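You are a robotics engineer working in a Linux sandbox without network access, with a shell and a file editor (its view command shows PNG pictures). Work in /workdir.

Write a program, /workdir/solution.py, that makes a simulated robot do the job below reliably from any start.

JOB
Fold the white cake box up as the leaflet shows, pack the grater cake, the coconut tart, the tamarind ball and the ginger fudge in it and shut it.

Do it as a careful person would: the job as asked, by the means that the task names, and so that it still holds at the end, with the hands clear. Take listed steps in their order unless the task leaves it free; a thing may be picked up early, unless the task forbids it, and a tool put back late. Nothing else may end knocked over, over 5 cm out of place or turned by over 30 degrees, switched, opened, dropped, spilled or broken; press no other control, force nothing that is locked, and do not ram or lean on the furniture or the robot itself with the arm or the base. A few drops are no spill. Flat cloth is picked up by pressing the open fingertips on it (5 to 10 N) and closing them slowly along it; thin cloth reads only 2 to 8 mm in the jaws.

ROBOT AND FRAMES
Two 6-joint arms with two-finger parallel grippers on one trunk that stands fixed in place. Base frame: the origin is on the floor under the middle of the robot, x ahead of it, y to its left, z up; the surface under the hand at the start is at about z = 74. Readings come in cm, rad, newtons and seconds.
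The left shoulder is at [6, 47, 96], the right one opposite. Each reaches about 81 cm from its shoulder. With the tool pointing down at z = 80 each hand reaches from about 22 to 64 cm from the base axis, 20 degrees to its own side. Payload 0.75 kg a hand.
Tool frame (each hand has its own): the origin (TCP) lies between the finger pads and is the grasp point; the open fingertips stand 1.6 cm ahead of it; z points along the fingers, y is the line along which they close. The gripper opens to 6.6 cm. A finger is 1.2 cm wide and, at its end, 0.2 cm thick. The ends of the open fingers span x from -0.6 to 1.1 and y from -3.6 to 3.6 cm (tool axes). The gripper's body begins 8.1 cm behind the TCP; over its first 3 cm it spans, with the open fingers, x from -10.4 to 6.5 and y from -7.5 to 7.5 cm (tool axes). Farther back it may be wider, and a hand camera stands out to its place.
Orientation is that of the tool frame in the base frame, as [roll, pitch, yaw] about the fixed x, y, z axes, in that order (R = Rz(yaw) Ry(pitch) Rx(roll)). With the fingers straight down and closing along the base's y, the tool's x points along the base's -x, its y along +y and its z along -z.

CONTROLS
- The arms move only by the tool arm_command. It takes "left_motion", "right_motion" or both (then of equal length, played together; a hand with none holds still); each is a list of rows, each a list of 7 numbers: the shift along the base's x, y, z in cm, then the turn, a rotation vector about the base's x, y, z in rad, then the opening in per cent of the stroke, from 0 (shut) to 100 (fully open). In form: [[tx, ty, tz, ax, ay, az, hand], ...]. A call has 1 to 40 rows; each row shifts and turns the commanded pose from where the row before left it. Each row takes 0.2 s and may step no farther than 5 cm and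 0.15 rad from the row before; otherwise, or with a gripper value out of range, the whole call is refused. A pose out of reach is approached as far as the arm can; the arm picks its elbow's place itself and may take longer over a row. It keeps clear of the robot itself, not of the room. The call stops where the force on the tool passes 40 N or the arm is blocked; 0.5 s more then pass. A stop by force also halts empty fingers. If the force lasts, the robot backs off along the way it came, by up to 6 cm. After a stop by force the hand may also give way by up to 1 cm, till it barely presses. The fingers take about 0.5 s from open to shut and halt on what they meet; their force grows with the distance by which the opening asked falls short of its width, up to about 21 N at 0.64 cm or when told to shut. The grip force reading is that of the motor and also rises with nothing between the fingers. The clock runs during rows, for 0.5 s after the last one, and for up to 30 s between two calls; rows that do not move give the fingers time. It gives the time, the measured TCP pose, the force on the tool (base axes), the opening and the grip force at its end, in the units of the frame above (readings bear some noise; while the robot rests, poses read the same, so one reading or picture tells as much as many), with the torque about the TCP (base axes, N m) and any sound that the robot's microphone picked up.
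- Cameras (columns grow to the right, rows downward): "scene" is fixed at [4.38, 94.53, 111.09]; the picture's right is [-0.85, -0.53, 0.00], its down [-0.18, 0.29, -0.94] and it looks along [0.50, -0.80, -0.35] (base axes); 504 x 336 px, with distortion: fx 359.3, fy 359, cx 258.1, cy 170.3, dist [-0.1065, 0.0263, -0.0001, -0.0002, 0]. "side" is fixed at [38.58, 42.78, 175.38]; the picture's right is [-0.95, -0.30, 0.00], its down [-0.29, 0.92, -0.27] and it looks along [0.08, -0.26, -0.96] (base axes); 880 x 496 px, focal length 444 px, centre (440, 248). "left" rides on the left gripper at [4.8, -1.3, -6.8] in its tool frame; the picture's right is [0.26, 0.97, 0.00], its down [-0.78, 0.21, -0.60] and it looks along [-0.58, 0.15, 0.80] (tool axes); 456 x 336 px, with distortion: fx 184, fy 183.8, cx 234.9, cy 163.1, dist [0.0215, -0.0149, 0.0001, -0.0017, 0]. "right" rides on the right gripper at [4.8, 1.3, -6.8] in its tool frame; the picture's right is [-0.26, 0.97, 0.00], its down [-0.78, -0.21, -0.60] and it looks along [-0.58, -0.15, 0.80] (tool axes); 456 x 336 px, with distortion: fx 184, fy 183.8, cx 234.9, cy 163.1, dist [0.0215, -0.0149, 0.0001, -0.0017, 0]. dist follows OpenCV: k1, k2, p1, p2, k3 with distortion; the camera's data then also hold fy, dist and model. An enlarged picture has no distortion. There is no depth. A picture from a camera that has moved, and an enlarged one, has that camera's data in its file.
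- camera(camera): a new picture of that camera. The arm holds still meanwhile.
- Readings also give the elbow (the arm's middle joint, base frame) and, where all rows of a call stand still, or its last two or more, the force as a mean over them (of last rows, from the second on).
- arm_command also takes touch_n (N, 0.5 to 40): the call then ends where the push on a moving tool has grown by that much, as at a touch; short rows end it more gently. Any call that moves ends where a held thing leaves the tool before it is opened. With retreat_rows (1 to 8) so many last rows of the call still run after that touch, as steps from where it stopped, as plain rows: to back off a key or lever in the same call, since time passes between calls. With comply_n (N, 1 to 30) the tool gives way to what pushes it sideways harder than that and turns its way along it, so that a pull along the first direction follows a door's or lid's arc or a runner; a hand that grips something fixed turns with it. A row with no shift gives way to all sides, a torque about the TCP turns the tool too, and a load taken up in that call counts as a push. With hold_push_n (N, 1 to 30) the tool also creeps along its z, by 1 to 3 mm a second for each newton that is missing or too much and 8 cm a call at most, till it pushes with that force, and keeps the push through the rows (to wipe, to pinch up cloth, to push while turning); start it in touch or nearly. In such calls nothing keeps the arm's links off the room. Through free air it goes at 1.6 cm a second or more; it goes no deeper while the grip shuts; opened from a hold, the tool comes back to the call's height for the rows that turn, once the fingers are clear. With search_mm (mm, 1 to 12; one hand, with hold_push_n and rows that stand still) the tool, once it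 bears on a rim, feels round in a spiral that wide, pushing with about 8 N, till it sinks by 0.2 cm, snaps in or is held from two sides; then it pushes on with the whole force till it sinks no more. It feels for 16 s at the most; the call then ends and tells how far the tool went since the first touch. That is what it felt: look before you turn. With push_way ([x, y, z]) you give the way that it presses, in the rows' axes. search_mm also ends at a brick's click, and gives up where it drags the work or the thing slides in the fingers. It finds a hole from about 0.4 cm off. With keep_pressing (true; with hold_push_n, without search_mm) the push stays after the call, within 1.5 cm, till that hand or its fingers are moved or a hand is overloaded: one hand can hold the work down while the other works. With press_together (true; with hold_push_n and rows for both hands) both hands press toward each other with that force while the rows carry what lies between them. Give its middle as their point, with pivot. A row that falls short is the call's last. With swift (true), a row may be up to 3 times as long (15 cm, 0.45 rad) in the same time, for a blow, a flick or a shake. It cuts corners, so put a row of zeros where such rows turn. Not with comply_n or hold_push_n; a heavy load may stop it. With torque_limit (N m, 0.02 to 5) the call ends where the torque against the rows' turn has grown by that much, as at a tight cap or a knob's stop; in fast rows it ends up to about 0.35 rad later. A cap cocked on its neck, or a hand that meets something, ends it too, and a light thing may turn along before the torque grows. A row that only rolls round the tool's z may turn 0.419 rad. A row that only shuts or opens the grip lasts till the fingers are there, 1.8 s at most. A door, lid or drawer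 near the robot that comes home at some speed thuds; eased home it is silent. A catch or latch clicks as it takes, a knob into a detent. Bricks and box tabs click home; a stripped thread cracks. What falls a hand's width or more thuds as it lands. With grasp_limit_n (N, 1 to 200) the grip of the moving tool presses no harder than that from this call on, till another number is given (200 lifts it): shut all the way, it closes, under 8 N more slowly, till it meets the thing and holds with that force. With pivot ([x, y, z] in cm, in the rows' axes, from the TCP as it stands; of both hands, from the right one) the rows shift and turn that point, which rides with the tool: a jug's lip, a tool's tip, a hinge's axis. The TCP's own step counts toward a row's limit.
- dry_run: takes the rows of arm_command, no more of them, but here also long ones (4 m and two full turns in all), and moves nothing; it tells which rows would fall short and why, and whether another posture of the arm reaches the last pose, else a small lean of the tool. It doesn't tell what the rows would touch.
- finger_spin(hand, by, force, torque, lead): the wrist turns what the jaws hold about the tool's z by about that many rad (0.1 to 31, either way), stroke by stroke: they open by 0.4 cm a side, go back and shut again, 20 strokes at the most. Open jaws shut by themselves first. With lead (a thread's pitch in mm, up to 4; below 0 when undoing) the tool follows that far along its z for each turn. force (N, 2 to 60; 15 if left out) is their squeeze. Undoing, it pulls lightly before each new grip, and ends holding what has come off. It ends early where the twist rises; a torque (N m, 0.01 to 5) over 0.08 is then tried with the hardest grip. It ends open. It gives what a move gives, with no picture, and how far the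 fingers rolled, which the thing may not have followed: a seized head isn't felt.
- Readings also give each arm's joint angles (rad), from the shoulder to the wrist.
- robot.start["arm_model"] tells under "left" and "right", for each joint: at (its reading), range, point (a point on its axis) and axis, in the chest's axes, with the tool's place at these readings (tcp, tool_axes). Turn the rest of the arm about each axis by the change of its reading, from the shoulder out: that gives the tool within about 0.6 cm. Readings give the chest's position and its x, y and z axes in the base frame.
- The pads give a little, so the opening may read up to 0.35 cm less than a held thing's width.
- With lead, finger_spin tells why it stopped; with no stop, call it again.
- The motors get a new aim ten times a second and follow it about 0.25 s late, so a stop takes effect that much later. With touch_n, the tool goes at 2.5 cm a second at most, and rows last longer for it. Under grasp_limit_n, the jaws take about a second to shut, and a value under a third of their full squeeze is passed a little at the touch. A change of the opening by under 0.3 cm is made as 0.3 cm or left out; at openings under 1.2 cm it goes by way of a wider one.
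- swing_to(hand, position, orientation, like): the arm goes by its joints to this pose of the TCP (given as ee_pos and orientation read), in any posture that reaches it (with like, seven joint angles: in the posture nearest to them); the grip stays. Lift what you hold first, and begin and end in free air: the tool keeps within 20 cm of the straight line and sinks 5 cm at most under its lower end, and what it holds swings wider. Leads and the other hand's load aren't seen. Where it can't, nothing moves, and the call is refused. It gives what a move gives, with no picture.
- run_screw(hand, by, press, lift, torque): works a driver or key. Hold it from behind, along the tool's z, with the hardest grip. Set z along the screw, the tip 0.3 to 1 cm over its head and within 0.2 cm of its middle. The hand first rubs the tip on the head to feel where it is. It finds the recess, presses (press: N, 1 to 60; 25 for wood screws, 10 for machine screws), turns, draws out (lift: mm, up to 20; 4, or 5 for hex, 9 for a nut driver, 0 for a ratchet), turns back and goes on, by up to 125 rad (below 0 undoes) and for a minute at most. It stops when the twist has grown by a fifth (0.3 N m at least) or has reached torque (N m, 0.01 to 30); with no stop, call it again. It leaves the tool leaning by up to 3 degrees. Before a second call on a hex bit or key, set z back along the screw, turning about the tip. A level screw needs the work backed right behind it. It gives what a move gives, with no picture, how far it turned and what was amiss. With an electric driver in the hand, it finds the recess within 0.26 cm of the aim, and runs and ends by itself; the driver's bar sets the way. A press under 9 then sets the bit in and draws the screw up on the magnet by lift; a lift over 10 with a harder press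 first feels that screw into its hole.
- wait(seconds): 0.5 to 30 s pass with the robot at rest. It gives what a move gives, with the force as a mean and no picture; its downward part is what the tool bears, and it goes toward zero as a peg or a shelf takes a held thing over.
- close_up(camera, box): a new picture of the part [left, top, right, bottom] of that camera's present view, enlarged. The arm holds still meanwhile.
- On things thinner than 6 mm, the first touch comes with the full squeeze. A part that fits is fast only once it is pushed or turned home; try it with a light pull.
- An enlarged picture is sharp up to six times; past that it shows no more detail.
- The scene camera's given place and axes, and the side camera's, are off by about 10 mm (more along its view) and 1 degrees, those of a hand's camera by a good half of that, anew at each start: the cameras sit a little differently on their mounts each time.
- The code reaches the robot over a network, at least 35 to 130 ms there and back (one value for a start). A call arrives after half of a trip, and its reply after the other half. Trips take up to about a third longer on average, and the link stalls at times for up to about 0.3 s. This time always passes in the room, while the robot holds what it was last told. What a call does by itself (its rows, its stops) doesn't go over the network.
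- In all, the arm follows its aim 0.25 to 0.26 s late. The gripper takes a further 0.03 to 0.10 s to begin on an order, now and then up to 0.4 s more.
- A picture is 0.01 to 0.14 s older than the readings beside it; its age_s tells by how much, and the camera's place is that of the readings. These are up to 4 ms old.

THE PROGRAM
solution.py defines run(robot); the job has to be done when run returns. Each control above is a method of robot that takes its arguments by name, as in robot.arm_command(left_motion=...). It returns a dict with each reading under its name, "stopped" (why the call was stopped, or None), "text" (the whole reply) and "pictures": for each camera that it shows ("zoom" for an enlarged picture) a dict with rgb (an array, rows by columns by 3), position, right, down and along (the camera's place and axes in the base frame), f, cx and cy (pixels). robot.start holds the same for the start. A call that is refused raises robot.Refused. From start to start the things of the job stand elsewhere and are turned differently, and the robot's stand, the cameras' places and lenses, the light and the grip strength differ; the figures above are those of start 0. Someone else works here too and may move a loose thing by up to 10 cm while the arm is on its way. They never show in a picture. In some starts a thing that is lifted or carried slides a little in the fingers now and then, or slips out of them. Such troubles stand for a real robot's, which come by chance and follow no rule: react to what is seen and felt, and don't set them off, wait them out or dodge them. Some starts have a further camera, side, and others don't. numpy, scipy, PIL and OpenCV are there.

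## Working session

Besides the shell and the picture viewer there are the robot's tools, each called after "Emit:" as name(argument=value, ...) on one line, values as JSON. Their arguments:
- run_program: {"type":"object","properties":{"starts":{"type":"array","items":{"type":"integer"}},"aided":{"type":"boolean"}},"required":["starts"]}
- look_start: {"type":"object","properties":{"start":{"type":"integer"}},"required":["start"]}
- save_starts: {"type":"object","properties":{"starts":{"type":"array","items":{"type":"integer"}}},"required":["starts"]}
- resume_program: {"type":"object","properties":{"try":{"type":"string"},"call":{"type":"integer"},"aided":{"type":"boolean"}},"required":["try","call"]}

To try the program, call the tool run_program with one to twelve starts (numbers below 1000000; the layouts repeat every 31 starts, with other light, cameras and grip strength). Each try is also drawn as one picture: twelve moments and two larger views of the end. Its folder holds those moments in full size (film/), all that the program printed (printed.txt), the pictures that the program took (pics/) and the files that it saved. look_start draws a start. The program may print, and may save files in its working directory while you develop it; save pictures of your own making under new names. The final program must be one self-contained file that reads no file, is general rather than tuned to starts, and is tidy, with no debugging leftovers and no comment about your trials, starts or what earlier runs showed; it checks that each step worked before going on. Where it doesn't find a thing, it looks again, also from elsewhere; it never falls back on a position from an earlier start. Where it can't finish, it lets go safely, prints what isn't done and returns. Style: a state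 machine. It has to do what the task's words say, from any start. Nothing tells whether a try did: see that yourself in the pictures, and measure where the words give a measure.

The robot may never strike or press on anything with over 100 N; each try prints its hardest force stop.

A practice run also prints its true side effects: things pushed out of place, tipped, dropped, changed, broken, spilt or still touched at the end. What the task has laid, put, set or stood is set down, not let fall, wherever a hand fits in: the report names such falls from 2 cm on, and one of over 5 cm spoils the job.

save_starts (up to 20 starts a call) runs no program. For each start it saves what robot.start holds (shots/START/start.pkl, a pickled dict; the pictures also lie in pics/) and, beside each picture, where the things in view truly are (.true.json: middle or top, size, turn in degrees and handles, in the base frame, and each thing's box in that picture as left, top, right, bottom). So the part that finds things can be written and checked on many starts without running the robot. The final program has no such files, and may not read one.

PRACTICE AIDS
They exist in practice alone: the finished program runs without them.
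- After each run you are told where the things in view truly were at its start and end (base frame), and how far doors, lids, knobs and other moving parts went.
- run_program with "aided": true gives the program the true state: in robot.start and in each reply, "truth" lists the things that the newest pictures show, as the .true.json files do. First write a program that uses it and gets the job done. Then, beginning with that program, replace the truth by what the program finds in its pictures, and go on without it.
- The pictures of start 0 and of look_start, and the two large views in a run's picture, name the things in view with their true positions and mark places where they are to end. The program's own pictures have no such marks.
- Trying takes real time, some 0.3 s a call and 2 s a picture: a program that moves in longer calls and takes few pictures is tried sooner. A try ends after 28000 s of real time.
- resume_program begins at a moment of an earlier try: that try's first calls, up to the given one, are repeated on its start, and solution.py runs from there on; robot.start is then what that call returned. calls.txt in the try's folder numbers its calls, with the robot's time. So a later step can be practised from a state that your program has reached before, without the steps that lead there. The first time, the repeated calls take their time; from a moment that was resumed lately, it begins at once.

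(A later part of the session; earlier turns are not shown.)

Emit:
run_program(starts=[5,8,9,10,11,13,17,18,24,26], aided=true)

```text
start 5: the program ran to its end; ended at 127 s after 120 calls; force stops 0; side effects: none; picture: runs/169_start5/film.png
truly, at the start (base frame, cm): white cake box middle [53.5, 33.5, 74.1], turned 160.0 degrees; grater cake middle [57.3, -8.4, 75.5], turned -126.0 degrees; white cake box inside top [53.5, 33.3, 74.3], turned 160.0 degrees; coconut tart middle [52.2, -14.6, 75.4], turned -130.0 degrees; tamarind ball middle [63.7, -13.8, 75.7], turned -130.0 degrees; ginger fudge middle [58.6, -20.0, 75.4], turned -50.0 degrees; cracked valve middle [37.0, -63.0, 75.0], turned -90.0 degrees; new valve middle [45.0, -72.0, 75.0], turned -90.0 degrees; white cake box right lid wing middle [37.0, 16.0, 74.1], turned to 0.0 degrees (shut 90.0, open 0.0); white cake box right back ear middle [39.8, 26.7, 74.1], turned to 0.0 degrees (shut 90.0, open 0.0); white cake box lid middle [46.1, 13.1, 74.1], turned to 0.0 degrees (shut 90.0, open 0.0); white cake box lid flap middle [42.7, 3.5, 74.1], turned to 0.0 degrees (shut 90.0, open 0.0); pump piston middle [60.0, -80.0, 81.9], turned -90.0 degrees; white cake box back wall middle [49.7, 23.0, 74.1], turned to -0.0 degrees (shut 90.0, open 0.0); pump head plate middle [38.0, -97.0, 74.6], turned -90.0 degrees; white cake box right side middle [43.5, 37.1, 74.1], turned to 0.0 degrees (shut 90.0, open 0.0)
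truly, at the end (base frame, cm): white cake box middle [39.5, -0.3, 74.2], turned 140.0 degrees; grater cake middle [55.7, -9.6, 75.5], turned -126.0 degrees; white cake box inside top [39.4, -0.4, 74.3], turned 140.0 degrees; coconut tart middle [50.6, -15.7, 75.4], turned -130.0 degrees; tamarind ball middle [62.1, -15.0, 75.7], turned -130.0 degrees; ginger fudge middle [57.0, -21.1, 75.4], turned -50.0 degrees; white cake box left back ear middle [40.6, -15.5, 74.2], turned to 0.1 degrees (shut 90.0, open 0.0); white cake box left lid wing middle [32.8, -23.4, 74.2], turned to 0.1 degrees (shut 90.0, open 0.0); white cake box back wall middle [32.4, -8.8, 74.2], turned to -0.0 degrees (shut 90.0, open 0.0); white cake box lid middle [25.6, -17.0, 74.1], turned to 0.0 degrees (shut 90.0, open 0.0); white cake box left side middle [47.6, -7.0, 74.2], turned to 0.1 degrees (shut 90.0, open 0.0); white cake box lid flap middle [19.1, -24.8, 74.2], turned to 0.0 degrees (shut 90.0, open 0.0); cooling tray middle [56.3, -15.3, 74.6], turned -130.0 degrees; white cake box right lid wing middle [18.0, -11.1, 74.2], turned to 0.1 degrees (shut 90.0, open 0.0); white cake box right back ear middle [24.2, -2.0, 74.2], turned to 0.0 degrees (shut 90.0, open 0.0); white cake box right front ear middle [38.5, 15.2, 74.2], turned to 0.1 degrees (shut 90.0, open 0.0)
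truly, parts that move: white cake box right lid wing turns from 90 (shut) to 0 (open) degrees: 0 at the start, 0 to 0.1 on the way, 0.1 at the end; white cake box right back ear turns from 90 (shut) to 0 (open) degrees: 0 at the start, 0 to 0 on the way, 0 at the end; white cake box lid turns from 90 (shut) to 0 (open) degrees: 0 at the start, 0 to 0 on the way, 0 at the end; white cake box lid flap turns from 90 (shut) to 0 (open) degrees: 0 at the start, 0 to 0 on the way, 0 at the end; white cake box back wall turns from 90 (shut) to 0 (open) degrees: -0 at the start, -0 to -0 on the way, -0 at the end; white cake box right side turns from 90 (shut) to 0 (open) degrees: 0 at the start, 0 to 0.1 on the way, 0.1 at the end; white cake box left lid wing turns from 90 (shut) to 0 (open) degrees: 0 at the start, 0 to 0.1 on the way, 0.1 at the end; white cake box left back ear turns from 90 (shut) to 0 (open) degrees: 0 at the start, 0 to 0.1 on the way, 0.1 at the end

start 8: the program ran to its end; ended at 1181 s after 777 calls; force stops 0; side effects: none; picture: runs/169_start8/film.png
truly, at the start (base frame, cm): white cake box middle [41.5, 30.6, 74.1], turned 4.0 degrees; grater cake middle [48.4, 2.6, 75.5], turned -153.0 degrees; white cake box inside top [41.5, 30.7, 74.3], turned 4.0 degrees; coconut tart middle [41.1, -0.5, 75.4], turned -157.0 degrees; tamarind ball middle [51.7, -5.1, 75.7], turned -157.0 degrees; ginger fudge middle [44.3, -8.2, 75.4], turned -77.0 degrees; white cake box front wall middle [42.3, 19.5, 74.1], turned to -0.0 degrees (shut 90.0, open 0.0); white cake box wall top middle [42.4, 16.7, 74.1], turned to -0.0 degrees (shut 90.0, open 0.0); white cake box inner wall middle [42.6, 14.0, 74.1], turned to 0.0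 degrees (shut 90.0, open 0.0); white cake box right front ear middle [52.8, 20.1, 74.1], turned to -0.0 degrees (shut 90.0, open 0.0); white cake box left front ear middle [31.7, 18.7, 74.1], turned to -0.0 degrees (shut 90.0, open 0.0); white cake box right side middle [52.1, 31.3, 74.1], turned to 0.0 degrees (shut 90.0, open 0.0); white cake box left side middle [30.9, 29.9, 74.1], turned to 0.0 degrees (shut 90.0, open 0.0); white cake box back wall middle [40.8, 41.7, 74.1], turned to -0.0 degrees (shut 90.0, open 0.0); white cake box right back ear middle [51.3, 42.3, 74.1], turned to 0.0 degrees (shut 90.0, open 0.0); cooling tray middle [46.4, -2.8, 74.6], turned -157.0 degrees
truly, at the end (base frame, cm): white cake box middle [34.8, 17.9, 74.1], turned -11.0 degrees; white cake box inside top [34.9, 18.1, 74.3], turned -11.0 degrees; white cake box left back ear middle [31.1, 27.2, 76.6], turned to 89.6 degrees (shut 90.0, open 0.0); white cake box back wall middle [36.5, 26.5, 76.6], turned to 87.6 degrees (shut 90.0, open 0.0); white cake box lid middle [35.0, 18.6, 78.7], turned to 94.7 degrees (shut 90.0, open 0.0); white cake box left lid wing middle [27.7, 19.8, 76.8], turned to 102.0 degrees (shut 90.0, open 0.0); white cake box left side middle [26.8, 19.5, 76.6], turned to 89.6 degrees (shut 90.0, open 0.0); cooling tray middle [45.6, -3.2, 74.6], turned -157.0 degrees; white cake box right lid wing middle [42.1, 17.0, 76.8], turned to 102.0 degrees (shut 90.0, open 0.0); white cake box right side middle [42.8, 16.4, 76.6], turned to 89.6 degrees (shut 90.0, open 0.0); white cake box wall top middle [33.2, 9.8, 79.1], turned to 86.3 degrees (shut 90.0, open 0.0); white cake box lid flap middle [33.4, 10.6, 76.4], turned to 85.0 degrees (shut 90.0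, open 0.0); white cake box left front ear middle [28.1, 10.8, 76.6], turned to 89.6 degrees (shut 90.0, open 0.0); white cake box inner wall middle [33.3, 10.1, 76.7], turned to 92.8 degrees (shut 90.0, open 0.0); white cake box front wall middle [33.1, 9.4, 76.6], turned to 89.4 degrees (shut 90.0, open 0.0)
truly, parts that move: white cake box front wall turns from 90 (shut) to 0 (open) degrees: -0 at the start, -3 to 91 on the way, 89.4 at the end; white cake box wall top turns from 90 (shut) to 0 (open) degrees: -0 at the start, -6.1 to 97.3 on the way, 86.3 at the end; white cake box inner wall turns from 90 (shut) to 0 (open) degrees: 0 at the start, -10 to 107.9 on the way, 92.8 at the end; white cake box right front ear turns from 90 (shut) to 0 (open) degrees: -0 at the start, -27.9 to 158.6 on the way, 89.6 at the end; white cake box left front ear turns from 90 (shut) to 0 (open) degrees: -0 at the start, -34.4 to 159.1 on the way, 89.6 at the end; white cake box right side turns from 90 (shut) to 0 (open) degrees: 0 at the start, 0 to 148.3 on the way, 89.6 at the end; white cake box left side turns from 90 (shut) to 0 (open) degrees: 0 at the start, 0 to 149.9 on the way, 89.6 at the end; white cake box back wall turns from 90 (shut) to 0 (open) degrees: -0 at the start, -2.7 to 90.5 on the way, 87.6 at the end

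start 9: the program ran to its end; ended at 1025 s after 660 calls; force stops 0; side effects: none; picture: runs/169_start9/film.png
truly, at the start (base frame, cm): white cake box middle [46.6, 28.3, 74.1], turned -4.0 degrees; grater cake middle [50.3, 0.2, 75.5], turned -173.0 degrees; white cake box inside top [46.6, 28.5, 74.3], turned -4.0 degrees; coconut tart middle [42.3, -0.2, 75.4], turned -177.0 degrees; tamarind ball middle [50.7, -8.2, 75.7], turned -177.0 degrees; ginger fudge middle [42.7, -8.6, 75.4], turned -97.0 degrees; white cake box left front ear middle [35.3, 17.7, 74.1], turned to -0.0 degrees (shut 90.0, open 0.0); white cake box left side middle [36.0, 29.0, 74.1], turned to 0.0 degrees (shut 90.0, open 0.0); white cake box front wall middle [45.9, 17.2, 74.1], turned to -0.0 degrees (shut 90.0, open 0.0); white cake box wall top middle [45.7, 14.4, 74.1], turned to -0.0 degrees (shut 90.0, open 0.0); white cake box inner wall middle [45.5, 11.7, 74.1], turned to 0.0 degrees (shut 90.0, open 0.0); cooling tray middle [46.5, -4.2, 74.6], turned -177.0 degrees; white cake box left back ear middle [36.7, 40.0, 74.1], turned to 0.0 degrees (shut 90.0, open 0.0); white cake box right front ear middle [56.5, 16.4, 74.1], turned to -0.0 degrees (shut 90.0, open 0.0); white cake box right side middle [57.2, 27.6, 74.1], turned to 0.0 degrees (shut 90.0, open 0.0); white cake box back wall middle [47.3, 39.4, 74.1], turned to -0.0 degrees (shut 90.0, open 0.0)
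truly, at the end (base frame, cm): white cake box middle [36.4, 17.3, 74.1], turned -12.0 degrees; white cake box inside top [36.4, 17.5, 74.3], turned -12.0 degrees; white cake box left back ear middle [32.7, 26.6, 76.6], turned to 89.5 degrees (shut 90.0, open 0.0); white cake box back wall middle [38.1, 25.9, 76.6], turned to 87.6 degrees (shut 90.0, open 0.0); white cake box lid middle [36.5, 18.0, 78.7], turned to 94.7 degrees (shut 90.0, open 0.0); cooling tray middle [46.2, -4.2, 74.6], turned -177.0 degrees; white cake box left lid wing middle [29.3, 19.2, 76.8], turned to 102.1 degrees (shut 90.0, open 0.0); white cake box left side middle [28.4, 18.9, 76.6], turned to 89.6 degrees (shut 90.0, open 0.0); white cake box right lid wing middle [43.6, 16.3, 76.8], turned to 102.3 degrees (shut 90.0, open 0.0); white cake box right side middle [44.4, 15.7, 76.6], turned to 89.9 degrees (shut 90.0, open 0.0); white cake box wall top middle [34.7, 9.1, 79.1], turned to 85.1 degrees (shut 90.0, open 0.0); white cake box front wall middle [34.6, 8.8, 76.6], turned to 89.4 degrees (shut 90.0, open 0.0); white cake box inner wall middle [34.8, 9.5, 76.7], turned to 94.0 degrees (shut 90.0, open 0.0); white cake box lid flap middle [34.9, 9.9, 76.4], turned to 85.0 degrees (shut 90.0, open 0.0); cracked valve middle [37.0, -53.0, 75.0], turned -90.0 degrees
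truly, parts that move: white cake box left front ear turns from 90 (shut) to 0 (open) degrees: -0 at the start, -28.4 to 157.6 on the way, 89.6 at the end; white cake box left side turns from 90 (shut) to 0 (open) degrees: 0 at the start, 0 to 148.4 on the way, 89.6 at the end; white cake box front wall turns from 90 (shut) to 0 (open) degrees: -0 at the start, -5.5 to 90.7 on the way, 89.4 at the end; white cake box wall top turns from 90 (shut) to 0 (open) degrees: -0 at the start, -6.6 to 97.6 on the way, 85.1 at the end; white cake box inner wall turns from 90 (shut) to 0 (open) degrees: 0 at the start, -3 to 108.8 on the way, 94 at the end; white cake box left back ear turns from 90 (shut) to 0 (open) degrees: 0 at the start, -29 to 157.6 on the way, 89.5 at the end; white cake box right front ear turns from 90 (shut) to 0 (open) degrees: -0 at the start, -34.4 to 158.5 on the way, 89.6 at the end; white cake box right side turns from 90 (shut) to 0 (open) degrees: 0 at the start, 0 to 149.9 on the way, 89.9 at the end

start 10: the program ran to its end; ended at 641 s after 436 calls; force stops 0; side effects: sweet tray was pushed out of place; picture: runs/169_start10/film.png
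truly, at the start (base frame, cm): white cake box middle [47.7, 29.3, 74.1], turned 35.0 degrees; grater cake middle [43.5, 1.4, 75.5], turned -133.0 degrees; white cake box inside top [47.6, 29.5, 74.3], turned 35.0 degrees; coconut tart middle [37.7, -4.1, 75.4], turned -137.0 degrees; tamarind ball middle [49.3, -4.7, 75.7], turned -137.0 degrees; ginger fudge middle [43.5, -10.2, 75.4], turned -57.0 degrees; cooling tray middle [43.5, -4.4, 74.6], turned -137.0 degrees; white cake box left side middle [39.0, 23.2, 74.1], turned to 0.0 degrees (shut 90.0, open 0.0); white cake box back wall middle [41.3, 38.4, 74.1], turned to -0.0 degrees (shut 90.0, open 0.0); white cake box left back ear middle [32.7, 32.3, 74.1], turned to 0.0 degrees (shut 90.0, open 0.0); white cake box front wall middle [54.1, 20.2, 74.1], turned to -0.0 degrees (shut 90.0, open 0.0); white cake box left front ear middle [45.5, 14.0, 74.1], turned to -0.0 degrees (shut 90.0, open 0.0); white cake box right side middle [56.4, 35.5, 74.1], turned to 0.0 degrees (shut 90.0, open 0.0); white cake box wall top middle [55.7, 18.0, 74.1], turned to -0.0 degrees (shut 90.0, open 0.0); white cake box right back ear middle [50.0, 44.5, 74.1], turned to 0.0 degrees (shut 90.0, open 0.0); white cake box inner wall middle [57.3, 15.7, 74.1], turned to 0.0 degrees (shut 90.0, open 0.0)
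truly, at the end (base frame, cm): white cake box middle [39.8, 20.8, 74.1], turned -15.0 degrees; grater cake middle [50.4, -6.4, 75.5], turned -132.0 degrees; white cake box inside top [39.8, 21.0, 74.3], turned -15.0 degrees; coconut tart middle [44.7, -12.0, 75.4], turned -136.0 degrees; tamarind ball middle [56.2, -12.4, 75.7], turned -136.0 degrees; ginger fudge middle [50.5, -18.0, 75.4], turned -56.0 degrees; white cake box left lid wing middle [35.9, 44.0, 77.7], turned to 0.4 degrees (shut 90.0, open 0.0); white cake box left back ear middle [36.7, 30.5, 76.6], turned to 84.3 degrees (shut 90.0, open 0.0); white cake box lid middle [45.1, 41.3, 77.6], turned to 11.5 degrees (shut 90.0, open 0.0); white cake box left side middle [31.9, 22.8, 76.6], turned to 89.8 degrees (shut 90.0, open 0.0); white cake box back wall middle [42.6, 31.5, 74.5], turned to 8.1 degrees (shut 90.0, open 0.0); white cake box lid flap middle [47.5, 50.5, 81.0], turned to 0.9 degrees (shut 90.0, open 0.0); white cake box right back ear middle [47.3, 27.6, 76.8], turned to 86.6 degrees (shut 90.0, open 0.0); cooling tray middle [50.4, -12.2, 74.6], turned -136.0 degrees; white cake box right lid wing middle [54.5, 39.2, 77.7], turned to 0.9 degrees (shut 90.0, open 0.0); white cake box inner wall middle [36.6, 8.2, 80.3], turned to 8.2 degrees (shut 90.0, open 0.0)
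truly, parts that move: white cake box left side turns from 90 (shut) to 0 (open) degrees: 0 at the start, 0 to 157.2 on the way, 89.8 at the end; white cake box back wall turns from 90 (shut) to 0 (open) degrees: -0 at the start, -2.8 to 56.1 on the way, 8.1 at the end; white cake box left back ear turns from 90 (shut) to 0 (open) degrees: 0 at the start, -61 to 155.1 on the way, 84.3 at the end; white cake box front wall turns from 90 (shut) to 0 (open) degrees: -0 at the start, -5.9 to 90.7 on the way, 38.7 at the end; white cake box left front ear turns from 90 (shut) to 0 (open) degrees: -0 at the start, -60.6 to 157.4 on the way, 86 at the end; white cake box right side turns from 90 (shut) to 0 (open) degrees: 0 at the start, 0 to 145.3 on the way, 86 at the end; white cake box wall top turns from 90 (shut) to 0 (open) degrees: -0 at the start, -3.5 to 70.7 on the way, 35.9 at the end; white cake box right back ear turns from 90 (shut) to 0 (open) degrees: 0 at the start, -20.9 to 159.8 on the way, 86.6 at the end

start 11: the program ran to its end; ended at 1030 s after 679 calls; force stops 0; side effects: none; picture: runs/169_start11/film.png
truly, at the start (base frame, cm): white cake box middle [51.6, 41.8, 74.1], turned 10.0 degrees; grater cake middle [42.9, -8.3, 75.5], turned -16.0 degrees; white cake box inside top [51.5, 42.0, 74.3], turned 10.0 degrees; coconut tart middle [50.4, -11.1, 75.4], turned -20.0 degrees; tamarind ball middle [45.8, -0.5, 75.7], turned -20.0 degrees; ginger fudge middle [53.3, -3.2, 75.4], turned 60.0 degrees; white cake box left side middle [41.1, 40.0, 74.1], turned to 0.0 degrees (shut 90.0, open 0.0); white cake box left front ear middle [43.1, 28.9, 74.1], turned to -0.0 degrees (shut 90.0, open 0.0); white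 cake box front wall middle [53.5, 30.9, 74.1], turned to -0.0 degrees (shut 90.0, open 0.0); white cake box wall top middle [54.0, 28.1, 74.1], turned to -0.0 degrees (shut 90.0, open 0.0); white cake box left back ear middle [39.2, 50.9, 74.1], turned to 0.0 degrees (shut 90.0, open 0.0); white cake box inner wall middle [54.4, 25.4, 74.1], turned to 0.0 degrees (shut 90.0, open 0.0); white cake box back wall middle [49.6, 52.8, 74.1], turned to -0.0 degrees (shut 90.0, open 0.0); white cake box right side middle [62.0, 43.7, 74.1], turned to 0.0 degrees (shut 90.0, open 0.0); white cake box right front ear middle [63.9, 32.6, 74.1], turned to -0.0 degrees (shut 90.0, open 0.0); white cake box right back ear middle [60.1, 54.6, 74.1], turned to 0.0 degrees (shut 90.0, open 0.0)
truly, at the end (base frame, cm): white cake box middle [36.3, 18.0, 74.1], turned -13.0 degrees; grater cake middle [39.9, 19.6, 75.4], turned -14.0 degrees; white cake box inside top [36.4, 18.2, 74.3], turned -13.0 degrees; coconut tart middle [32.8, 15.7, 75.3], turned 9.0 degrees; tamarind ball middle [38.6, 13.9, 75.6], turned 7.0 degrees; ginger fudge middle [33.9, 21.5, 75.3], turned 75.0 degrees; white cake box lid flap middle [39.3, 30.8, 95.1], turned to 62.0 degrees (shut 90.0, open 0.0); white cake box left lid wing middle [31.8, 31.0, 86.5], turned to 100.5 degrees (shut 90.0, open 0.0); white cake box lid middle [39.4, 31.0, 85.8], turned to 32.5 degrees (shut 90.0, open 0.0); white cake box right lid wing middle [46.1, 27.6, 86.5], turned to 102.4 degrees (shut 90.0, open 0.0); white cake box left back ear middle [33.0, 27.5, 76.6], turned to 86.5 degrees (shut 90.0, open 0.0); white cake box back wall middle [38.7, 28.1, 76.0], turned to 47.7 degrees (shut 90.0, open 0.0); white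 cake box right back ear middle [43.5, 25.0, 76.6], turned to 87.8 degrees (shut 90.0, open 0.0); cooling tray middle [46.3, -6.2, 74.6], turned -19.0 degrees; white cake box left side middle [28.4, 19.9, 76.6], turned to 89.6 degrees (shut 90.0, open 0.0); white cake box right side middle [44.3, 16.2, 76.6], turned to 89.6 degrees (shut 90.0, open 0.0)
truly, parts that move: white cake box left side turns from 90 (shut) to 0 (open) degrees: 0 at the start, 0 to 151.3 on the way, 89.6 at the end; white cake box left front ear turns from 90 (shut) to 0 (open) degrees: -0 at the start, -40 to 158.9 on the way, 89.6 at the end; white cake box front wall turns from 90 (shut) to 0 (open) degrees: -0 at the start, -7.3 to 90.9 on the way, 89.4 at the end; white cake box wall top turns from 90 (shut) to 0 (open) degrees: -0 at the start, -4.2 to 96.9 on the way, 84.2 at the end; white cake box left back ear turns from 90 (shut) to 0 (open) degrees: 0 at the start, -40.4 to 156.8 on the way, 86.5 at the end; white cake box inner wall turns from 90 (shut) to 0 (open) degrees: 0 at the start, -6.9 to 109.8 on the way, 94.9 at the end; white cake box back wall turns from 90 (shut) to 0 (open) degrees: -0 at the start, -2.7 to 90.5 on the way, 47.7 at the end; white cake box right side turns from 90 (shut) to 0 (open) degrees: 0 at the start, 0 to 150.8 on the way, 89.6 at the end

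start 13: the program ran to its end; ended at 1062 s after 681 calls; force stops 1, the hardest at 40 N; side effects: none; picture: runs/169_start13/film.png
truly, at the start (base frame, cm): white cake box middle [54.1, 34.4, 74.1], turned 2.0 degrees; grater cake middle [39.7, -1.0, 75.5], turned -48.0 degrees; white cake box inside top [54.1, 34.5, 74.3], turned 2.0 degrees; coconut tart middle [44.6, -7.2, 75.4], turned -52.0 degrees; tamarind ball middle [46.3, 4.2, 75.7], turned -52.0 degrees; ginger fudge middle [51.2, -2.0, 75.4], turned 28.0 degrees; white cake box left front ear middle [43.9, 22.8, 74.1], turned to -0.0 degrees (shut 90.0, open 0.0); white cake box left side middle [43.5, 34.0, 74.1], turned to 0.0 degrees (shut 90.0, open 0.0); white cake box wall top middle [54.6, 20.4, 74.1], turned to -0.0 degrees (shut 90.0, open 0.0); white cake box front wall middle [54.5, 23.2, 74.1], turned to -0.0 degrees (shut 90.0, open 0.0); white cake box inner wall middle [54.6, 17.7, 74.1], turned to 0.0 degrees (shut 90.0, open 0.0); cooling tray middle [45.5, -1.5, 74.6], turned -52.0 degrees; white cake box left back ear middle [43.2, 45.1, 74.1], turned to 0.0 degrees (shut 90.0, open 0.0); white cake box right front ear middle [65.1, 23.4, 74.1], turned to -0.0 degrees (shut 90.0, open 0.0); white cake box back wall middle [53.8, 45.5, 74.1], turned to -0.0 degrees (shut 90.0, open 0.0); white cake box right side middle [64.7, 34.7, 74.1], turned to 0.0 degrees (shut 90.0, open 0.0)
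truly, at the end (base frame, cm): white cake box middle [37.0, 21.3, 74.1], turned -12.0 degrees; white cake box inside top [37.1, 21.5, 74.3], turned -12.0 degrees; white cake box left back ear middle [33.4, 30.6, 76.6], turned to 89.4 degrees (shut 90.0, open 0.0); white cake box back wall middle [38.8, 29.9, 76.6], turned to 87.6 degrees (shut 90.0, open 0.0); white cake box lid middle [37.2, 22.0, 78.7], turned to 94.7 degrees (shut 90.0, open 0.0); white cake box left lid wing middle [30.0, 23.2, 76.8], turned to 102.4 degrees (shut 90.0, open 0.0); white cake box left side middle [29.0, 23.0, 76.6], turned to 89.6 degrees (shut 90.0, open 0.0); white cake box right lid wing middle [44.3, 20.3, 76.8], turned to 102.1 degrees (shut 90.0, open 0.0); cooling tray middle [44.7, -1.3, 74.6], turned -52.0 degrees; white cake box right side middle [45.0, 19.7, 76.6], turned to 89.6 degrees (shut 90.0, open 0.0); white cake box wall top middle [35.4, 13.1, 79.1], turned to 82.1 degrees (shut 90.0, open 0.0); white cake box left front ear middle [30.2, 14.2, 76.6], turned to 89.6 degrees (shut 90.0, open 0.0); white cake box lid flap middle [35.5, 14.0, 76.4], turned to 85.1 degrees (shut 90.0, open 0.0); white cake box inner wall middle [35.4, 13.5, 76.7], turned to 96.9 degrees (shut 90.0, open 0.0); white cake box front wall middle [35.3, 12.8, 76.6], turned to 89.5 degrees (shut 90.0, open 0.0); white cake box right front ear middle [40.5, 12.1, 76.6], turned to 89.6 degrees (shut 90.0, open 0.0)
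truly, parts that move: white cake box left front ear turns from 90 (shut) to 0 (open) degrees: -0 at the start, -71 to 155.1 on the way, 89.6 at the end; white cake box left side turns from 90 (shut) to 0 (open) degrees: 0 at the start, 0 to 160.3 on the way, 89.6 at the end; white cake box wall top turns from 90 (shut) to 0 (open) degrees: -0 at the start, -3.1 to 97.6 on the way, 82.1 at the end; white cake box front wall turns from 90 (shut) to 0 (open) degrees: -0 at the start, -6.4 to 90.9 on the way, 89.5 at the end; white cake box inner wall turns from 90 (shut) to 0 (open) degrees: 0 at the start, -7.5 to 109 on the way, 96.9 at the end; white cake box left back ear turns from 90 (shut) to 0 (open) degrees: 0 at the start, -71.4 to 154.8 on the way, 89.4 at the end; white cake box right front ear turns from 90 (shut) to 0 (open) degrees: -0 at the start, -22.5 to 157.6 on the way, 89.6 at the end; white cake box back wall turns from 90 (shut) to 0 (open) degrees: -0 at the start, -2.7 to 90.5 on the way, 87.6 at the end

start 17: the program ran to its end; ended at 1016 s after 692 calls; force stops 1, the hardest at 40 N; side effects: none; picture: runs/169_start17/film.png
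truly, at the start (base frame, cm): white cake box middle [39.9, 36.6, 74.1], turned -8.0 degrees; grater cake middle [58.3, 1.3, 75.5], turned 156.0 degrees; white cake box inside top [39.9, 36.8, 74.3], turned -8.0 degrees; coconut tart middle [51.2, 5.1, 75.4], turned 152.0 degrees; tamarind ball middle [54.3, -6.1, 75.7], turned 152.0 degrees; ginger fudge middle [47.3, -2.3, 75.4], turned -128.0 degrees; cooling tray middle [52.8, -0.5, 74.6], turned 152.0 degrees; white cake box inner wall middle [37.6, 20.1, 74.1], turned to 0.0 degrees (shut 90.0, open 0.0); white cake box back wall middle [41.4, 47.7, 74.1], turned to -0.0 degrees (shut 90.0, open 0.0); white cake box wall top middle [38.0, 22.9, 74.1], turned to -0.0 degrees (shut 90.0, open 0.0); white cake box right side middle [50.4, 35.2, 74.1], turned to 0.0 degrees (shut 90.0, open 0.0); white cake box right back ear middle [51.9, 46.2, 74.1], turned to 0.0 degrees (shut 90.0, open 0.0); white cake box left side middle [29.4, 38.1, 74.1], turned to 0.0 degrees (shut 90.0, open 0.0); white cake box left back ear middle [30.9, 49.0, 74.1], turned to 0.0 degrees (shut 90.0, open 0.0); white cake box front wall middle [38.4, 25.6, 74.1], turned to -0.0 degrees (shut 90.0, open 0.0); leaflet middle [69.5, 40.8, 87.3], turned -98.0 degrees
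truly, at the end (base frame, cm): white cake box middle [35.8, 13.2, 74.1], turned -10.0 degrees; white cake box inside top [35.8, 13.3, 74.3], turned -10.0 degrees; white cake box left back ear middle [32.0, 22.3, 76.6], turned to 89.4 degrees (shut 90.0, open 0.0); white cake box back wall middle [37.4, 21.8, 76.6], turned to 87.6 degrees (shut 90.0, open 0.0); white cake box wall top middle [34.3, 4.9, 79.1], turned to 82.5 degrees (shut 90.0, open 0.0); white cake box front wall middle [34.2, 4.6, 76.6], turned to 89.5 degrees (shut 90.0, open 0.0); white cake box inner wall middle [34.4, 5.3, 76.7], turned to 96.6 degrees (shut 90.0, open 0.0); white cake box lid middle [35.9, 13.8, 78.7], turned to 94.7 degrees (shut 90.0, open 0.0); white cake box lid flap middle [34.4, 5.8, 76.4], turned to 85.0 degrees (shut 90.0, open 0.0); white cake box left lid wing middle [28.7, 14.9, 76.8], turned to 102.0 degrees (shut 90.0, open 0.0); white cake box left side middle [27.8, 14.6, 76.6], turned to 89.6 degrees (shut 90.0, open 0.0); cooling tray middle [52.9, 1.0, 74.6], turned 151.0 degrees; white cake box right lid wing middle [43.2, 12.3, 76.8], turned to 99.0 degrees (shut 90.0, open 0.0); white cake box right side middle [43.8, 11.7, 76.6], turned to 89.7 degrees (shut 90.0, open 0.0); leaflet middle [69.5, 40.8, 87.3], turned -98.0 degrees
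truly, parts that move: white cake box inner wall turns from 90 (shut) to 0 (open) degrees: 0 at the start, -9.4 to 108.6 on the way, 96.6 at the end; white cake box back wall turns from 90 (shut) to 0 (open) degrees: -0 at the start, -2.7 to 90.5 on the way, 87.6 at the end; white cake box wall top turns from 90 (shut) to 0 (open) degrees: -0 at the start, -6.3 to 97.3 on the way, 82.5 at the end; white cake box right side turns from 90 (shut) to 0 (open) degrees: 0 at the start, 0 to 148.8 on the way, 89.7 at the end; white cake box right back ear turns from 90 (shut) to 0 (open) degrees: 0 at the start, -30.3 to 159.3 on the way, 89.4 at the end; white cake box left side turns from 90 (shut) to 0 (open) degrees: 0 at the start, 0 to 156 on the way, 89.6 at the end; white cake box left back ear turns from 90 (shut) to 0 (open) degrees: 0 at the start, -57 to 155.3 on the way, 89.4 at the end; white cake box front wall turns from 90 (shut) to 0 (open) degrees: -0 at the start, -3.9 to 90.6 on the way, 89.5 at the end

start 18: the program ran to its end; ended at 1164 s after 749 calls; force stops 0; side effects: sweet tray was pushed out of place; picture: runs/169_start18/film.png
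truly, at the start (base frame, cm): white cake box middle [52.9, 35.3, 74.1], turned -8.0 degrees; grater cake middle [52.9, 2.2, 75.5], turned -160.0 degrees; white cake box inside top [53.0, 35.5, 74.3], turned -8.0 degrees; coconut tart middle [45.2, 0.1, 75.4], turned -164.0 degrees; tamarind ball middle [55.2, -5.9, 75.7], turned -164.0 degrees; ginger fudge middle [47.5, -8.0, 75.4], turned -84.0 degrees; white cake box left side middle [42.4, 36.8, 74.1], turned to 0.0 degrees (shut 90.0, open 0.0); white cake box left front ear middle [40.9, 25.7, 74.1], turned to -0.0 degrees (shut 90.0, open 0.0); white cake box left back ear middle [44.0, 47.8, 74.1], turned to 0.0 degrees (shut 90.0, open 0.0); white cake box front wall middle [51.4, 24.3, 74.1], turned to -0.0 degrees (shut 90.0, open 0.0); white cake box back wall middle [54.5, 46.3, 74.1], turned to -0.0 degrees (shut 90.0, open 0.0); cooling tray middle [50.2, -2.9, 74.6], turned -164.0 degrees; white cake box wall top middle [51.0, 21.5, 74.1], turned to -0.0 degrees (shut 90.0, open 0.0); white cake box inner wall middle [50.6, 18.8, 74.1], turned to 0.0 degrees (shut 90.0, open 0.0); white cake box left lid wing middle [46.6, 58.5, 74.1], turned to 0.0 degrees (shut 90.0, open 0.0); white cake box right side middle [63.5, 33.8, 74.1], turned to 0.0 degrees (shut 90.0, open 0.0)
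truly, at the end (base frame, cm): white cake box middle [40.0, 16.6, 74.1], turned -12.0 degrees; grater cake middle [43.5, 17.4, 75.4], turned -102.0 degrees; white cake box inside top [40.0, 16.8, 74.3], turned -12.0 degrees; coconut tart middle [36.7, 14.6, 75.3], turned -140.0 degrees; tamarind ball middle [42.6, 13.4, 75.6], turned -136.0 degrees; ginger fudge middle [37.8, 19.8, 75.3], turned -12.0 degrees; white cake box lid flap middle [44.4, 37.0, 92.7], turned to 58.6 degrees (shut 90.0, open 0.0); white cake box left lid wing middle [36.1, 33.4, 85.6], turned to 102.2 degrees (shut 90.0, open 0.0); white cake box lid middle [43.5, 33.1, 84.2], turned to 9.2 degrees (shut 90.0, open 0.0); white cake box right lid wing middle [50.4, 30.3, 85.6], turned to 101.3 degrees (shut 90.0, open 0.0); white cake box left back ear middle [36.0, 26.1, 77.1], turned to 87.0 degrees (shut 90.0, open 0.0); white cake box back wall middle [42.2, 26.8, 75.9], turned to 44.9 degrees (shut 90.0, open 0.0); white cake box right back ear middle [47.6, 23.5, 77.2], turned to 88.6 degrees (shut 90.0, open 0.0); white cake box left side middle [31.5, 18.4, 76.6], turned to 78.9 degrees (shut 90.0, open 0.0); white cake box inner wall middle [37.4, 4.5, 79.4], turned to 15.8 degrees (shut 90.0, open 0.0); white cake box wall top middle [37.2, 3.9, 76.8], turned to 63.2 degrees (shut 90.0, open 0.0)
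truly, parts that move: white cake box left side turns from 90 (shut) to 0 (open) degrees: 0 at the start, 0 to 148.9 on the way, 78.9 at the end; white cake box left front ear turns from 90 (shut) to 0 (open) degrees: -0 at the start, -30.5 to 158.5 on the way, 87.3 at the end; white cake box left back ear turns from 90 (shut) to 0 (open) degrees: 0 at the start, -31 to 158.6 on the way, 87 at the end; white cake box front wall turns from 90 (shut) to 0 (open) degrees: -0 at the start, -4.8 to 97.5 on the way, 27.4 at the end; white cake box back wall turns from 90 (shut) to 0 (open) degrees: -0 at the start, -2.9 to 97.9 on the way, 44.9 at the end; white cake box wall top turns from 90 (shut) to 0 (open) degrees: -0 at the start, -6.4 to 109.6 on the way, 63.2 at the end; white cake box inner wall turns from 90 (shut) to 0 (open) degrees: 0 at the start, -7.2 to 40.8 on the way, 15.8 at the end; white cake box left lid wing turns from 90 (shut) to 0 (open) degrees: 0 at the start, 0 to 172 on the way, 102.2 at the end

start 24: the program ran to its end; ended at 1056 s after 678 calls; force stops 2, the hardest at 40 N; side effects: none; picture: runs/169_start24/film.png
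truly, at the start (base frame, cm): white cake box middle [40.3, 26.7, 74.1], turned -22.0 degrees; grater cake middle [46.6, -5.3, 75.5], turned -45.0 degrees; white cake box inside top [40.4, 26.9, 74.3], turned -22.0 degrees; coconut tart middle [51.8, -11.3, 75.4], turned -49.0 degrees; tamarind ball middle [52.9, 0.2, 75.7], turned -49.0 degrees; ginger fudge middle [58.2, -5.8, 75.4], turned 31.0 degrees; white cake box right side middle [50.2, 22.7, 74.1], turned to 0.0 degrees (shut 90.0, open 0.0); white cake box back wall middle [44.5, 37.0, 74.1], turned to -0.0 degrees (shut 90.0, open 0.0); white cake box left side middle [30.5, 30.7, 74.1], turned to 0.0 degrees (shut 90.0, open 0.0); white cake box front wall middle [36.1, 16.4, 74.1], turned to -0.0 degrees (shut 90.0, open 0.0); white cake box right back ear middle [54.3, 33.0, 74.1], turned to 0.0 degrees (shut 90.0, open 0.0); white cake box right front ear middle [45.9, 12.3, 74.1], turned to -0.0 degrees (shut 90.0, open 0.0); white cake box wall top middle [35.1, 13.8, 74.1], turned to -0.0 degrees (shut 90.0, open 0.0); cooling tray middle [52.4, -5.6, 74.6], turned -49.0 degrees; white cake box left back ear middle [34.7, 41.0, 74.1], turned to 0.0 degrees (shut 90.0, open 0.0); white cake box inner wall middle [34.0, 11.3, 74.1], turned to 0.0 degrees (shut 90.0, open 0.0)
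truly, at the end (base frame, cm): white cake box middle [36.1, 12.2, 74.1], turned -12.0 degrees; white cake box inside top [36.1, 12.4, 74.3], turned -12.0 degrees; white cake box left back ear middle [32.5, 21.5, 76.6], turned to 89.5 degrees (shut 90.0, open 0.0); white cake box back wall middle [37.9, 20.8, 76.6], turned to 87.6 degrees (shut 90.0, open 0.0); white cake box wall top middle [34.4, 4.1, 79.1], turned to 87.8 degrees (shut 90.0, open 0.0); white cake box right back ear middle [43.1, 19.3, 76.6], turned to 89.4 degrees (shut 90.0, open 0.0); white cake box front wall middle [34.3, 3.7, 76.6], turned to 89.4 degrees (shut 90.0, open 0.0); white cake box inner wall middle [34.4, 4.4, 76.7], turned to 91.3 degrees (shut 90.0, open 0.0); white cake box lid middle [36.2, 12.9, 78.7], turned to 94.7 degrees (shut 90.0, open 0.0); cooling tray middle [52.6, -5.8, 74.6], turned -48.0 degrees; white cake box lid flap middle [34.5, 4.9, 76.4], turned to 85.0 degrees (shut 90.0, open 0.0); white cake box left lid wing middle [29.0, 14.2, 76.8], turned to 102.1 degrees (shut 90.0, open 0.0); white cake box left side middle [28.1, 13.9, 76.6], turned to 89.6 degrees (shut 90.0, open 0.0); white cake box left front ear middle [29.2, 5.1, 76.6], turned to 89.6 degrees (shut 90.0, open 0.0); white cake box right lid wing middle [43.3, 11.2, 76.8], turned to 102.1 degrees (shut 90.0, open 0.0); white cake box right side middle [44.1, 10.5, 76.6], turned to 89.7 degrees (shut 90.0, open 0.0)
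truly, parts that move: white cake box right side turns from 90 (shut) to 0 (open) degrees: 0 at the start, 0 to 149.1 on the way, 89.7 at the end; white cake box back wall turns from 90 (shut) to 0 (open) degrees: -0 at the start, -2.8 to 90.5 on the way, 87.6 at the end; white cake box left side turns from 90 (shut) to 0 (open) degrees: 0 at the start, 0 to 153.7 on the way, 89.6 at the end; white cake box front wall turns from 90 (shut) to 0 (open) degrees: -0 at the start, -4.8 to 91.1 on the way, 89.4 at the end; white cake box right back ear turns from 90 (shut) to 0 (open) degrees: 0 at the start, -31.5 to 157.9 on the way, 89.4 at the end; white cake box right front ear turns from 90 (shut) to 0 (open) degrees: -0 at the start, -31 to 156.7 on the way, 89.6 at the end; white cake box wall top turns from 90 (shut) to 0 (open) degrees: -0 at the start, -8.4 to 97.3 on the way, 87.8 at the end; white cake box left back ear turns from 90 (shut) to 0 (open) degrees: 0 at the start, -49.5 to 157.8 on the way, 89.5 at the end

start 26: the program ran to its end; ended at 1010 s after 647 calls; force stops 0; side effects: none; picture: runs/169_start26/film.png
truly, at the start (base frame, cm): white cake box middle [37.9, 23.9, 74.1], turned -13.0 degrees; grater cake middle [54.6, -6.3, 75.5], turned -166.0 degrees; white cake box inside top [38.0, 24.0, 74.3], turned -13.0 degrees; coconut tart middle [46.8, -7.8, 75.4], turned -170.0 degrees; tamarind ball middle [56.2, -14.6, 75.7], turned -170.0 degrees; ginger fudge middle [48.3, -16.0, 75.4], turned -90.0 degrees; white cake box front wall middle [35.4, 13.0, 74.1], turned to -0.0 degrees (shut 90.0, open 0.0); white cake box wall top middle [34.7, 10.3, 74.1], turned to -0.0 degrees (shut 90.0, open 0.0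); white cake box inner wall middle [34.1, 7.7, 74.1], turned to 0.0 degrees (shut 90.0, open 0.0); white cake box left front ear middle [25.0, 15.4, 74.1], turned to -0.0 degrees (shut 90.0, open 0.0); white cake box right front ear middle [45.7, 10.5, 74.1], turned to -0.0 degrees (shut 90.0, open 0.0); white cake box left side middle [27.6, 26.3, 74.1], turned to 0.0 degrees (shut 90.0, open 0.0); white cake box right side middle [48.3, 21.4, 74.1], turned to 0.0 degrees (shut 90.0, open 0.0); white cake box back wall middle [40.5, 34.7, 74.1], turned to -0.0 degrees (shut 90.0, open 0.0); cooling tray middle [51.5, -11.2, 74.6], turned -170.0 degrees; white cake box left back ear middle [30.2, 37.1, 74.1], turned to 0.0 degrees (shut 90.0, open 0.0)
truly, at the end (base frame, cm): white cake box middle [35.6, 12.6, 74.1], turned -11.0 degrees; grater cake middle [39.0, 13.7, 75.4], turned -103.0 degrees; white cake box inside top [35.6, 12.7, 74.3], turned -11.0 degrees; coconut tart middle [32.0, 9.6, 75.3], turned -138.0 degrees; tamarind ball middle [38.0, 8.4, 75.6], turned -140.0 degrees; ginger fudge middle [33.2, 16.2, 75.3], turned -102.0 degrees; white cake box left back ear middle [31.9, 21.8, 76.6], turned to 89.4 degrees (shut 90.0, open 0.0); white cake box back wall middle [37.3, 21.1, 76.6], turned to 87.6 degrees (shut 90.0, open 0.0); white cake box wall top middle [34.0, 4.4, 79.1], turned to 88.7 degrees (shut 90.0, open 0.0); cooling tray middle [52.4, -12.3, 74.6], turned -169.0 degrees; white cake box right back ear middle [42.5, 19.7, 76.6], turned to 89.4 degrees (shut 90.0, open 0.0); white cake box right front ear middle [39.1, 3.4, 76.6], turned to 89.6 degrees (shut 90.0, open 0.0); white cake box front wall middle [33.9, 4.0, 76.6], turned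 to 89.4 degrees (shut 90.0, open 0.0); white cake box inner wall middle [34.0, 4.7, 76.6], turned to 90.5 degrees (shut 90.0, open 0.0); white cake box lid middle [35.7, 13.2, 78.7], turned to 94.7 degrees (shut 90.0, open 0.0); white cake box lid flap middle [34.1, 5.2, 76.4], turned to 85.0 degrees (shut 90.0, open 0.0)
truly, parts that move: white cake box front wall turns from 90 (shut) to 0 (open) degrees: -0 at the start, -5.4 to 91.3 on the way, 89.4 at the end; white cake box wall top turns from 90 (shut) to 0 (open) degrees: -0 at the start, -2.7 to 97.3 on the way, 88.7 at the end; white cake box inner wall turns from 90 (shut) to 0 (open) degrees: 0 at the start, -3.8 to 109.4 on the way, 90.5 at the end; white cake box left front ear turns from 90 (shut) to 0 (open) degrees: -0 at the start, -29.9 to 159.2 on the way, 89.6 at the end; white cake box right front ear turns from 90 (shut) to 0 (open) degrees: -0 at the start, -27.9 to 156 on the way, 89.6 at the end; white cake box left side turns from 90 (shut) to 0 (open) degrees: 0 at the start, 0 to 148.8 on the way, 89.7 at the end; white cake box right side turns from 90 (shut) to 0 (open) degrees: 0 at the start, 0 to 148.3 on the way, 89.7 at the end; white cake box back wall turns from 90 (shut) to 0 (open) degrees: -0 at the start, -2.8 to 90.5 on the way, 87.6 at the end
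```

```bash
cd /workdir && python3 tools/rep.py 10
```

```text
169_start10 sv tray pl pl pl 87:lid=17/17 tf 144:Sr=87/86 172:Sl=94/93 199:El=86/86 216:Er=88/88 soft c 267:FEr=84/87 296:FEl=88/86 323:lf=51/46 347:roll=91/39 seat [seat_front: the box is not where it was] seat [seat_front: the box is not where it was] seat [seat_front: the box is not where it was] seat [seat_front: the box is not where it was] seat [seat_front: the box is not where it was] seat [seat_front: the box is not where it was] seat [Gave up at seat_front: the box is not folded, the sweets are not all packed, the lid is not shut.]
169_start11 sv tray pl pl pl 92:lid=16/17 tf 149:Sr=89/90 176:Sl=91/90 205:El=87/86 221:Er=88/88 soft c 271:FEr=88/87 301:FEl=88/87 330:lf=51/47 356:roll=90/90 seat c 403:Wr=104/103 437:Wl=20/20 461:Wl=101/100 483:flap=63/63 back c p p p p 603:chk c 624:shut=85/32 [shut: the box is not where it was] tray [The box is folded, packed and shut.]
169_start13 sv tray pl pl 78:lid=18/18 tf 136:Sr=86/87 163:Sl=77/78 [raise_side left side: stopped in row 3 (left hand): the force on the tool passed its limit at 40 N (the readin] 189:Sl=94/95 211:El=87/85 227:Er=87/87 soft c 277:FEr=94/87 306:FEl=86/85 336:lf=48/47 360:roll=90/90 seat c 406:Wr=104/103 438:Wl [raise_wing left lid wing: the left lid wing was missed] 454:Wl=105/103 485:flap=63/61 back c p p p p 603:chk c 624:shut=95/95 tray [The box is folded, packed and shut.]
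169_start17 sv tray pl pl 76:lid=16/17 tf 131:Sr=88/88 160:Sl=93/92 189:El=85/85 205:Er=88/87 soft c 256:FEr=87/86 285:FEl=87/86 314:lf=49/46 340:roll=88/90 seat c 390:Wr=94/100 c 437:Wl=105/103 469:flap [raise_flap lid flap: stopped in row 11 (right hand): the force on the tool passed its limit at 40 N (the readi] 485:flap=58/61 back c p p p p 613:chk c 634:shut=95/95 tray [The box is folded, packed and shut.]
169_start18 sv tray pl pl 78:lid=16/17 tf 136:Sr=89/88 164:Sl=89/89 191:El=87/87 208:Er=90/89 soft c 258:FEr=87/88 288:FEl=88/87 317:lf=49/47 342:roll=89/53 seat c [carry: the box is not where it was] c 403:Wr=102/102 c 451:Wl=105/103 483:flap=58/59 back c p p p p 602:chk c 628:shut=66/9 [shut: the box is not where it was] find_again [find_again: the box is not where it was] find_again [find_again: the box is not where it was] find_again [find_again: the box is not where it was] find_again [find_again: the box is not where it was] find_again [find_again: the box is not where it was] find_again [find_again: the box is not where it was] find_again [Gave up at find_again: the lid is not shut.]
169_start24 sv tray pl pl 74:lid=16/17 tf 132:Sr=89/89 159:Sl=52/58 [raise_side left side: stopped in row 9 (right hand): the force on the tool passed its limit at 40 N (the readi] 187:Sl=88/91 209:El=88/87 227:Er=92/87 soft c 278:FEr=87/86 307:FEl=88/86 337:lf=48/47 362:roll=88/90 seat c 406:Wr=104/103 c 453:Wl=105/103 484:flap=59/60 back c p p p p 601:chk c 621:shut=94/95 tray [The box is folded, packed and shut.]
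169_start26 sv tray pl pl 76:lid=18/18 tf 136:Sr=87/88 163:Sl=90/88 191:El=86/86 208:Er=89/88 soft c 258:FEr=87/86 287:FEl=89/88 315:lf=48/47 341:roll=88/90 seat c 385:Wr=105/103 c 431:Wl=104/103 462:flap=62/61 back c p p p p 586:chk c 608:shut=96/95 [The box is folded, packed and shut.]
169_start5 sv tray pl pl [place_blank: no way for the left arm] pl [place_blank: no way for the left arm] pl [place_blank: no way for the left arm] pl [place_blank: no way for the left arm] pl [place_blank: no way for the left arm] pl [place_blank: no way for the left arm] pl [place_blank: no way for the left arm] pl [place_blank: no way for the left arm] pl [place_blank: no way for the left arm] pl [place_blank: no way for the left arm] pl [place_blank: no way for the left arm] pl [place_blank: no way for the left arm] pl [place_blank: no way for the left arm] pl [Gave up at place_blank: the box is not folded, the sweets are not all packed, the lid is not shut.]
169_start8 sv tray pl 64:lid=17/17 pl tf 135:Sr=88/88 162:Sl=90/89 189:El=86/87 205:Er=88/87 soft c 255:FEr=87/87 284:FEl=89/88 313:lf=50/46 340:roll=89/90 seat c 386:Wr=104/103 421:Wl=17/15 445:Wl=105/103 467:flap=61/61 back c p p [pack ginger fudge: stopped in row 3 (right hand): the held thing left the tool; the commanded pose is now the ] seek p p p 609:chk c 631:shut=81/80 668:shut=94/54 [shut: the box is not where it was] c 722:shut=95/95 tray [The box is folded, packed and shut.]
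169_start9 sv tray pl pl 76:lid=15/16 tf 133:Sr=88/89 161:Sl=90/88 188:El=86/87 205:Er=88/87 soft c 256:FEr=87/87 285:FEl=90/87 314:lf=48/47 339:roll=88/90 seat c 385:Wr=103/103 c 430:Wl=104/102 462:flap=57/61 back c p p p p 583:chk c 604:shut=96/95 tray [The box is folded, packed and shut.]
```

```bash
cd /workdir && for r in 10 18; do grep -A7 roll_front runs/169_start$r/out.txt | cut -c1-170; done; grep -h -A4 roll_front runs/16[89]_*/out.txt | grep -E 'fwall|heard|^      l' | cut -c1-110 | sed 's/^ *[0-9]* \(0\.[0-9]*\) [0-9.]*s/\1/' | paste -sd' ' | sed 's/  *l \[/\n[/g' | cut -c1-150
```

```text
347 roll_front t504
   352 0.78 1.7s (39.5 20.6 -12) d[-0.1 -0.2  0.1] 0
      l [0, 0] m0.27
   361 0.83 1.5s (39.7 20.6 -14) d[-0.2 -0.1  0.1] -0 fwall=80/80 top=64/71 inner=31/24
   375 0.60 1.4s (39.6 20.7 -15) d[-0.2 -0.1  0. ] 0 fwall=91/39 top=80/36 inner=99/8
375 seat_front t559
   379 0.52 0.5s (39.6 20.7 -15) d[-0.2 -0.1  0.1] 0 fwall=91/39 top=80/36 inner=99/8
seat_front: the box is not where it was
342 roll_front t500
   347 0.87 0.8s (43.8 20.7 -11) d[-0.7  0.1  0. ] 0 inner=1/9
      l [-10, 0] m0.26
   355 0.88 1.4s (44.1 22.2 -10) d[-0.7  0.1  0.1] -0 fwall=70/69 top=63/70 inner=42/35
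   369 0.66 1.7s (43.6 24.5 -11) d[-0.6  0.   0.1] 1 fwall=89/53 top=80/33 inner=99/15 bwall=11/11 Lside=88/74 Rside=84/78
369 seat_front t552
   373 0.72 0.5s (43.6 24.6 -11) d[-0.6  0.1  0.1] 1 fwall=86/53 top=82/33 inner=101/15 Lside=88/74
      l [-101, 0, 0] m0.60

[0, 0] m0.29 0.87 (39.8 22.0 -13) d[-0.4 -0.2  0. ] -1 fwall=70/71 top=75/70 inner=29/31   ! 405 heard: click, click
[0, 0] m0.27 0.87 (40.4 21.6 -15) d[-0.1  0.5  0. ] 1 fwall=75/74 top=64/76 inner=37/24   ! 372 heard: click, click
[0, 0] m0.25 0.86 (40.0 22.5 -11) d[0.2 0.3 0. ] 0 fwall=71/70 top=69/86 inner=36/16   ! 382 heard: click, click
[0, 0] m0.32 0.90 (41.1 23.4 -14) d[-0.7  0.1  0. ] -0 fwall=62/61 top=72/84 inner=39/25 Rfear=131/-40   ! 389 heard: click, click
[0, 0] m0.30 0.90 (40.7 22.4 -13) d[0.  0.4 0. ] 1 fwall=69/70 top=69/78 inner=34/22   ! 404 heard: click, click
[-10, 0] m0.25 0.89 (44.2 22.7 -9) d[-0.2 -0.   0. ] -0 fwall=76/76 top=69/75 inner=29/19   ! 377 heard: click, click
[0, 0] m0.27 0.83 (39.7 20.6 -14) d[-0.2 -0.1  0.1] -0 fwall=80/80 top=64/71 inner=31/24 0.60 (39.6 20.7 -15) d[-0.2 -0.1  0. ] 0 fwall=91/39 top=80/3
[0, 0] m0.27 0.82 (40.4 22.4 -13) d[-0.7  0.5  0.1] 1 fwall=76/73 top=62/71 inner=35/28   ! 377 heard: click, click
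[-10, 0] m0.29 0.89 (40.0 23.6 -5) d[-0.1 -0.1  0. ] 0 fwall=80/76 top=71/78 inner=26/21   ! 379 heard: click, click
[0, 0] m0.25 0.88 (41.0 23.0 -12) d[ 0.6 -0.8  0. ] -1 fwall=78/76 top=58/72 inner=39/25   ! 362 heard: click, click
[-10, 0] m0.26 0.88 (44.1 22.2 -10) d[-0.7  0.1  0.1] -0 fwall=70/69 top=63/70 inner=42/35 0.66 (43.6 24.5 -11) d[-0.6  0.   0.1] 1 fwall=89/53 top=80
[0, 0] m0.26 0.87 (39.4 22.9 -11) d[-0.   0.1  0. ] 0 fwall=72/71 top=63/75 inner=41/25   ! 381 heard: click, click
[0, 0] m0.26 0.83 (39.7 23.0 -11) d[0.6 0.1 0.1] -1 fwall=75/75 top=63/71 inner=32/25   ! 360 heard: click, click
[0, 0] m0.27 0.88 (39.9 22.5 -13) d[ 0.7 -0.   0. ] -0 fwall=72/72 top=63/73 inner=38/26   ! 359 heard: click, click
[0, 0] m0.27 0.89 (40.2 22.6 -12) d[-0.3 -0.3  0.1] -0 fwall=69/68 top=62/69 inner=45/36   ! 359 heard: click, click
```

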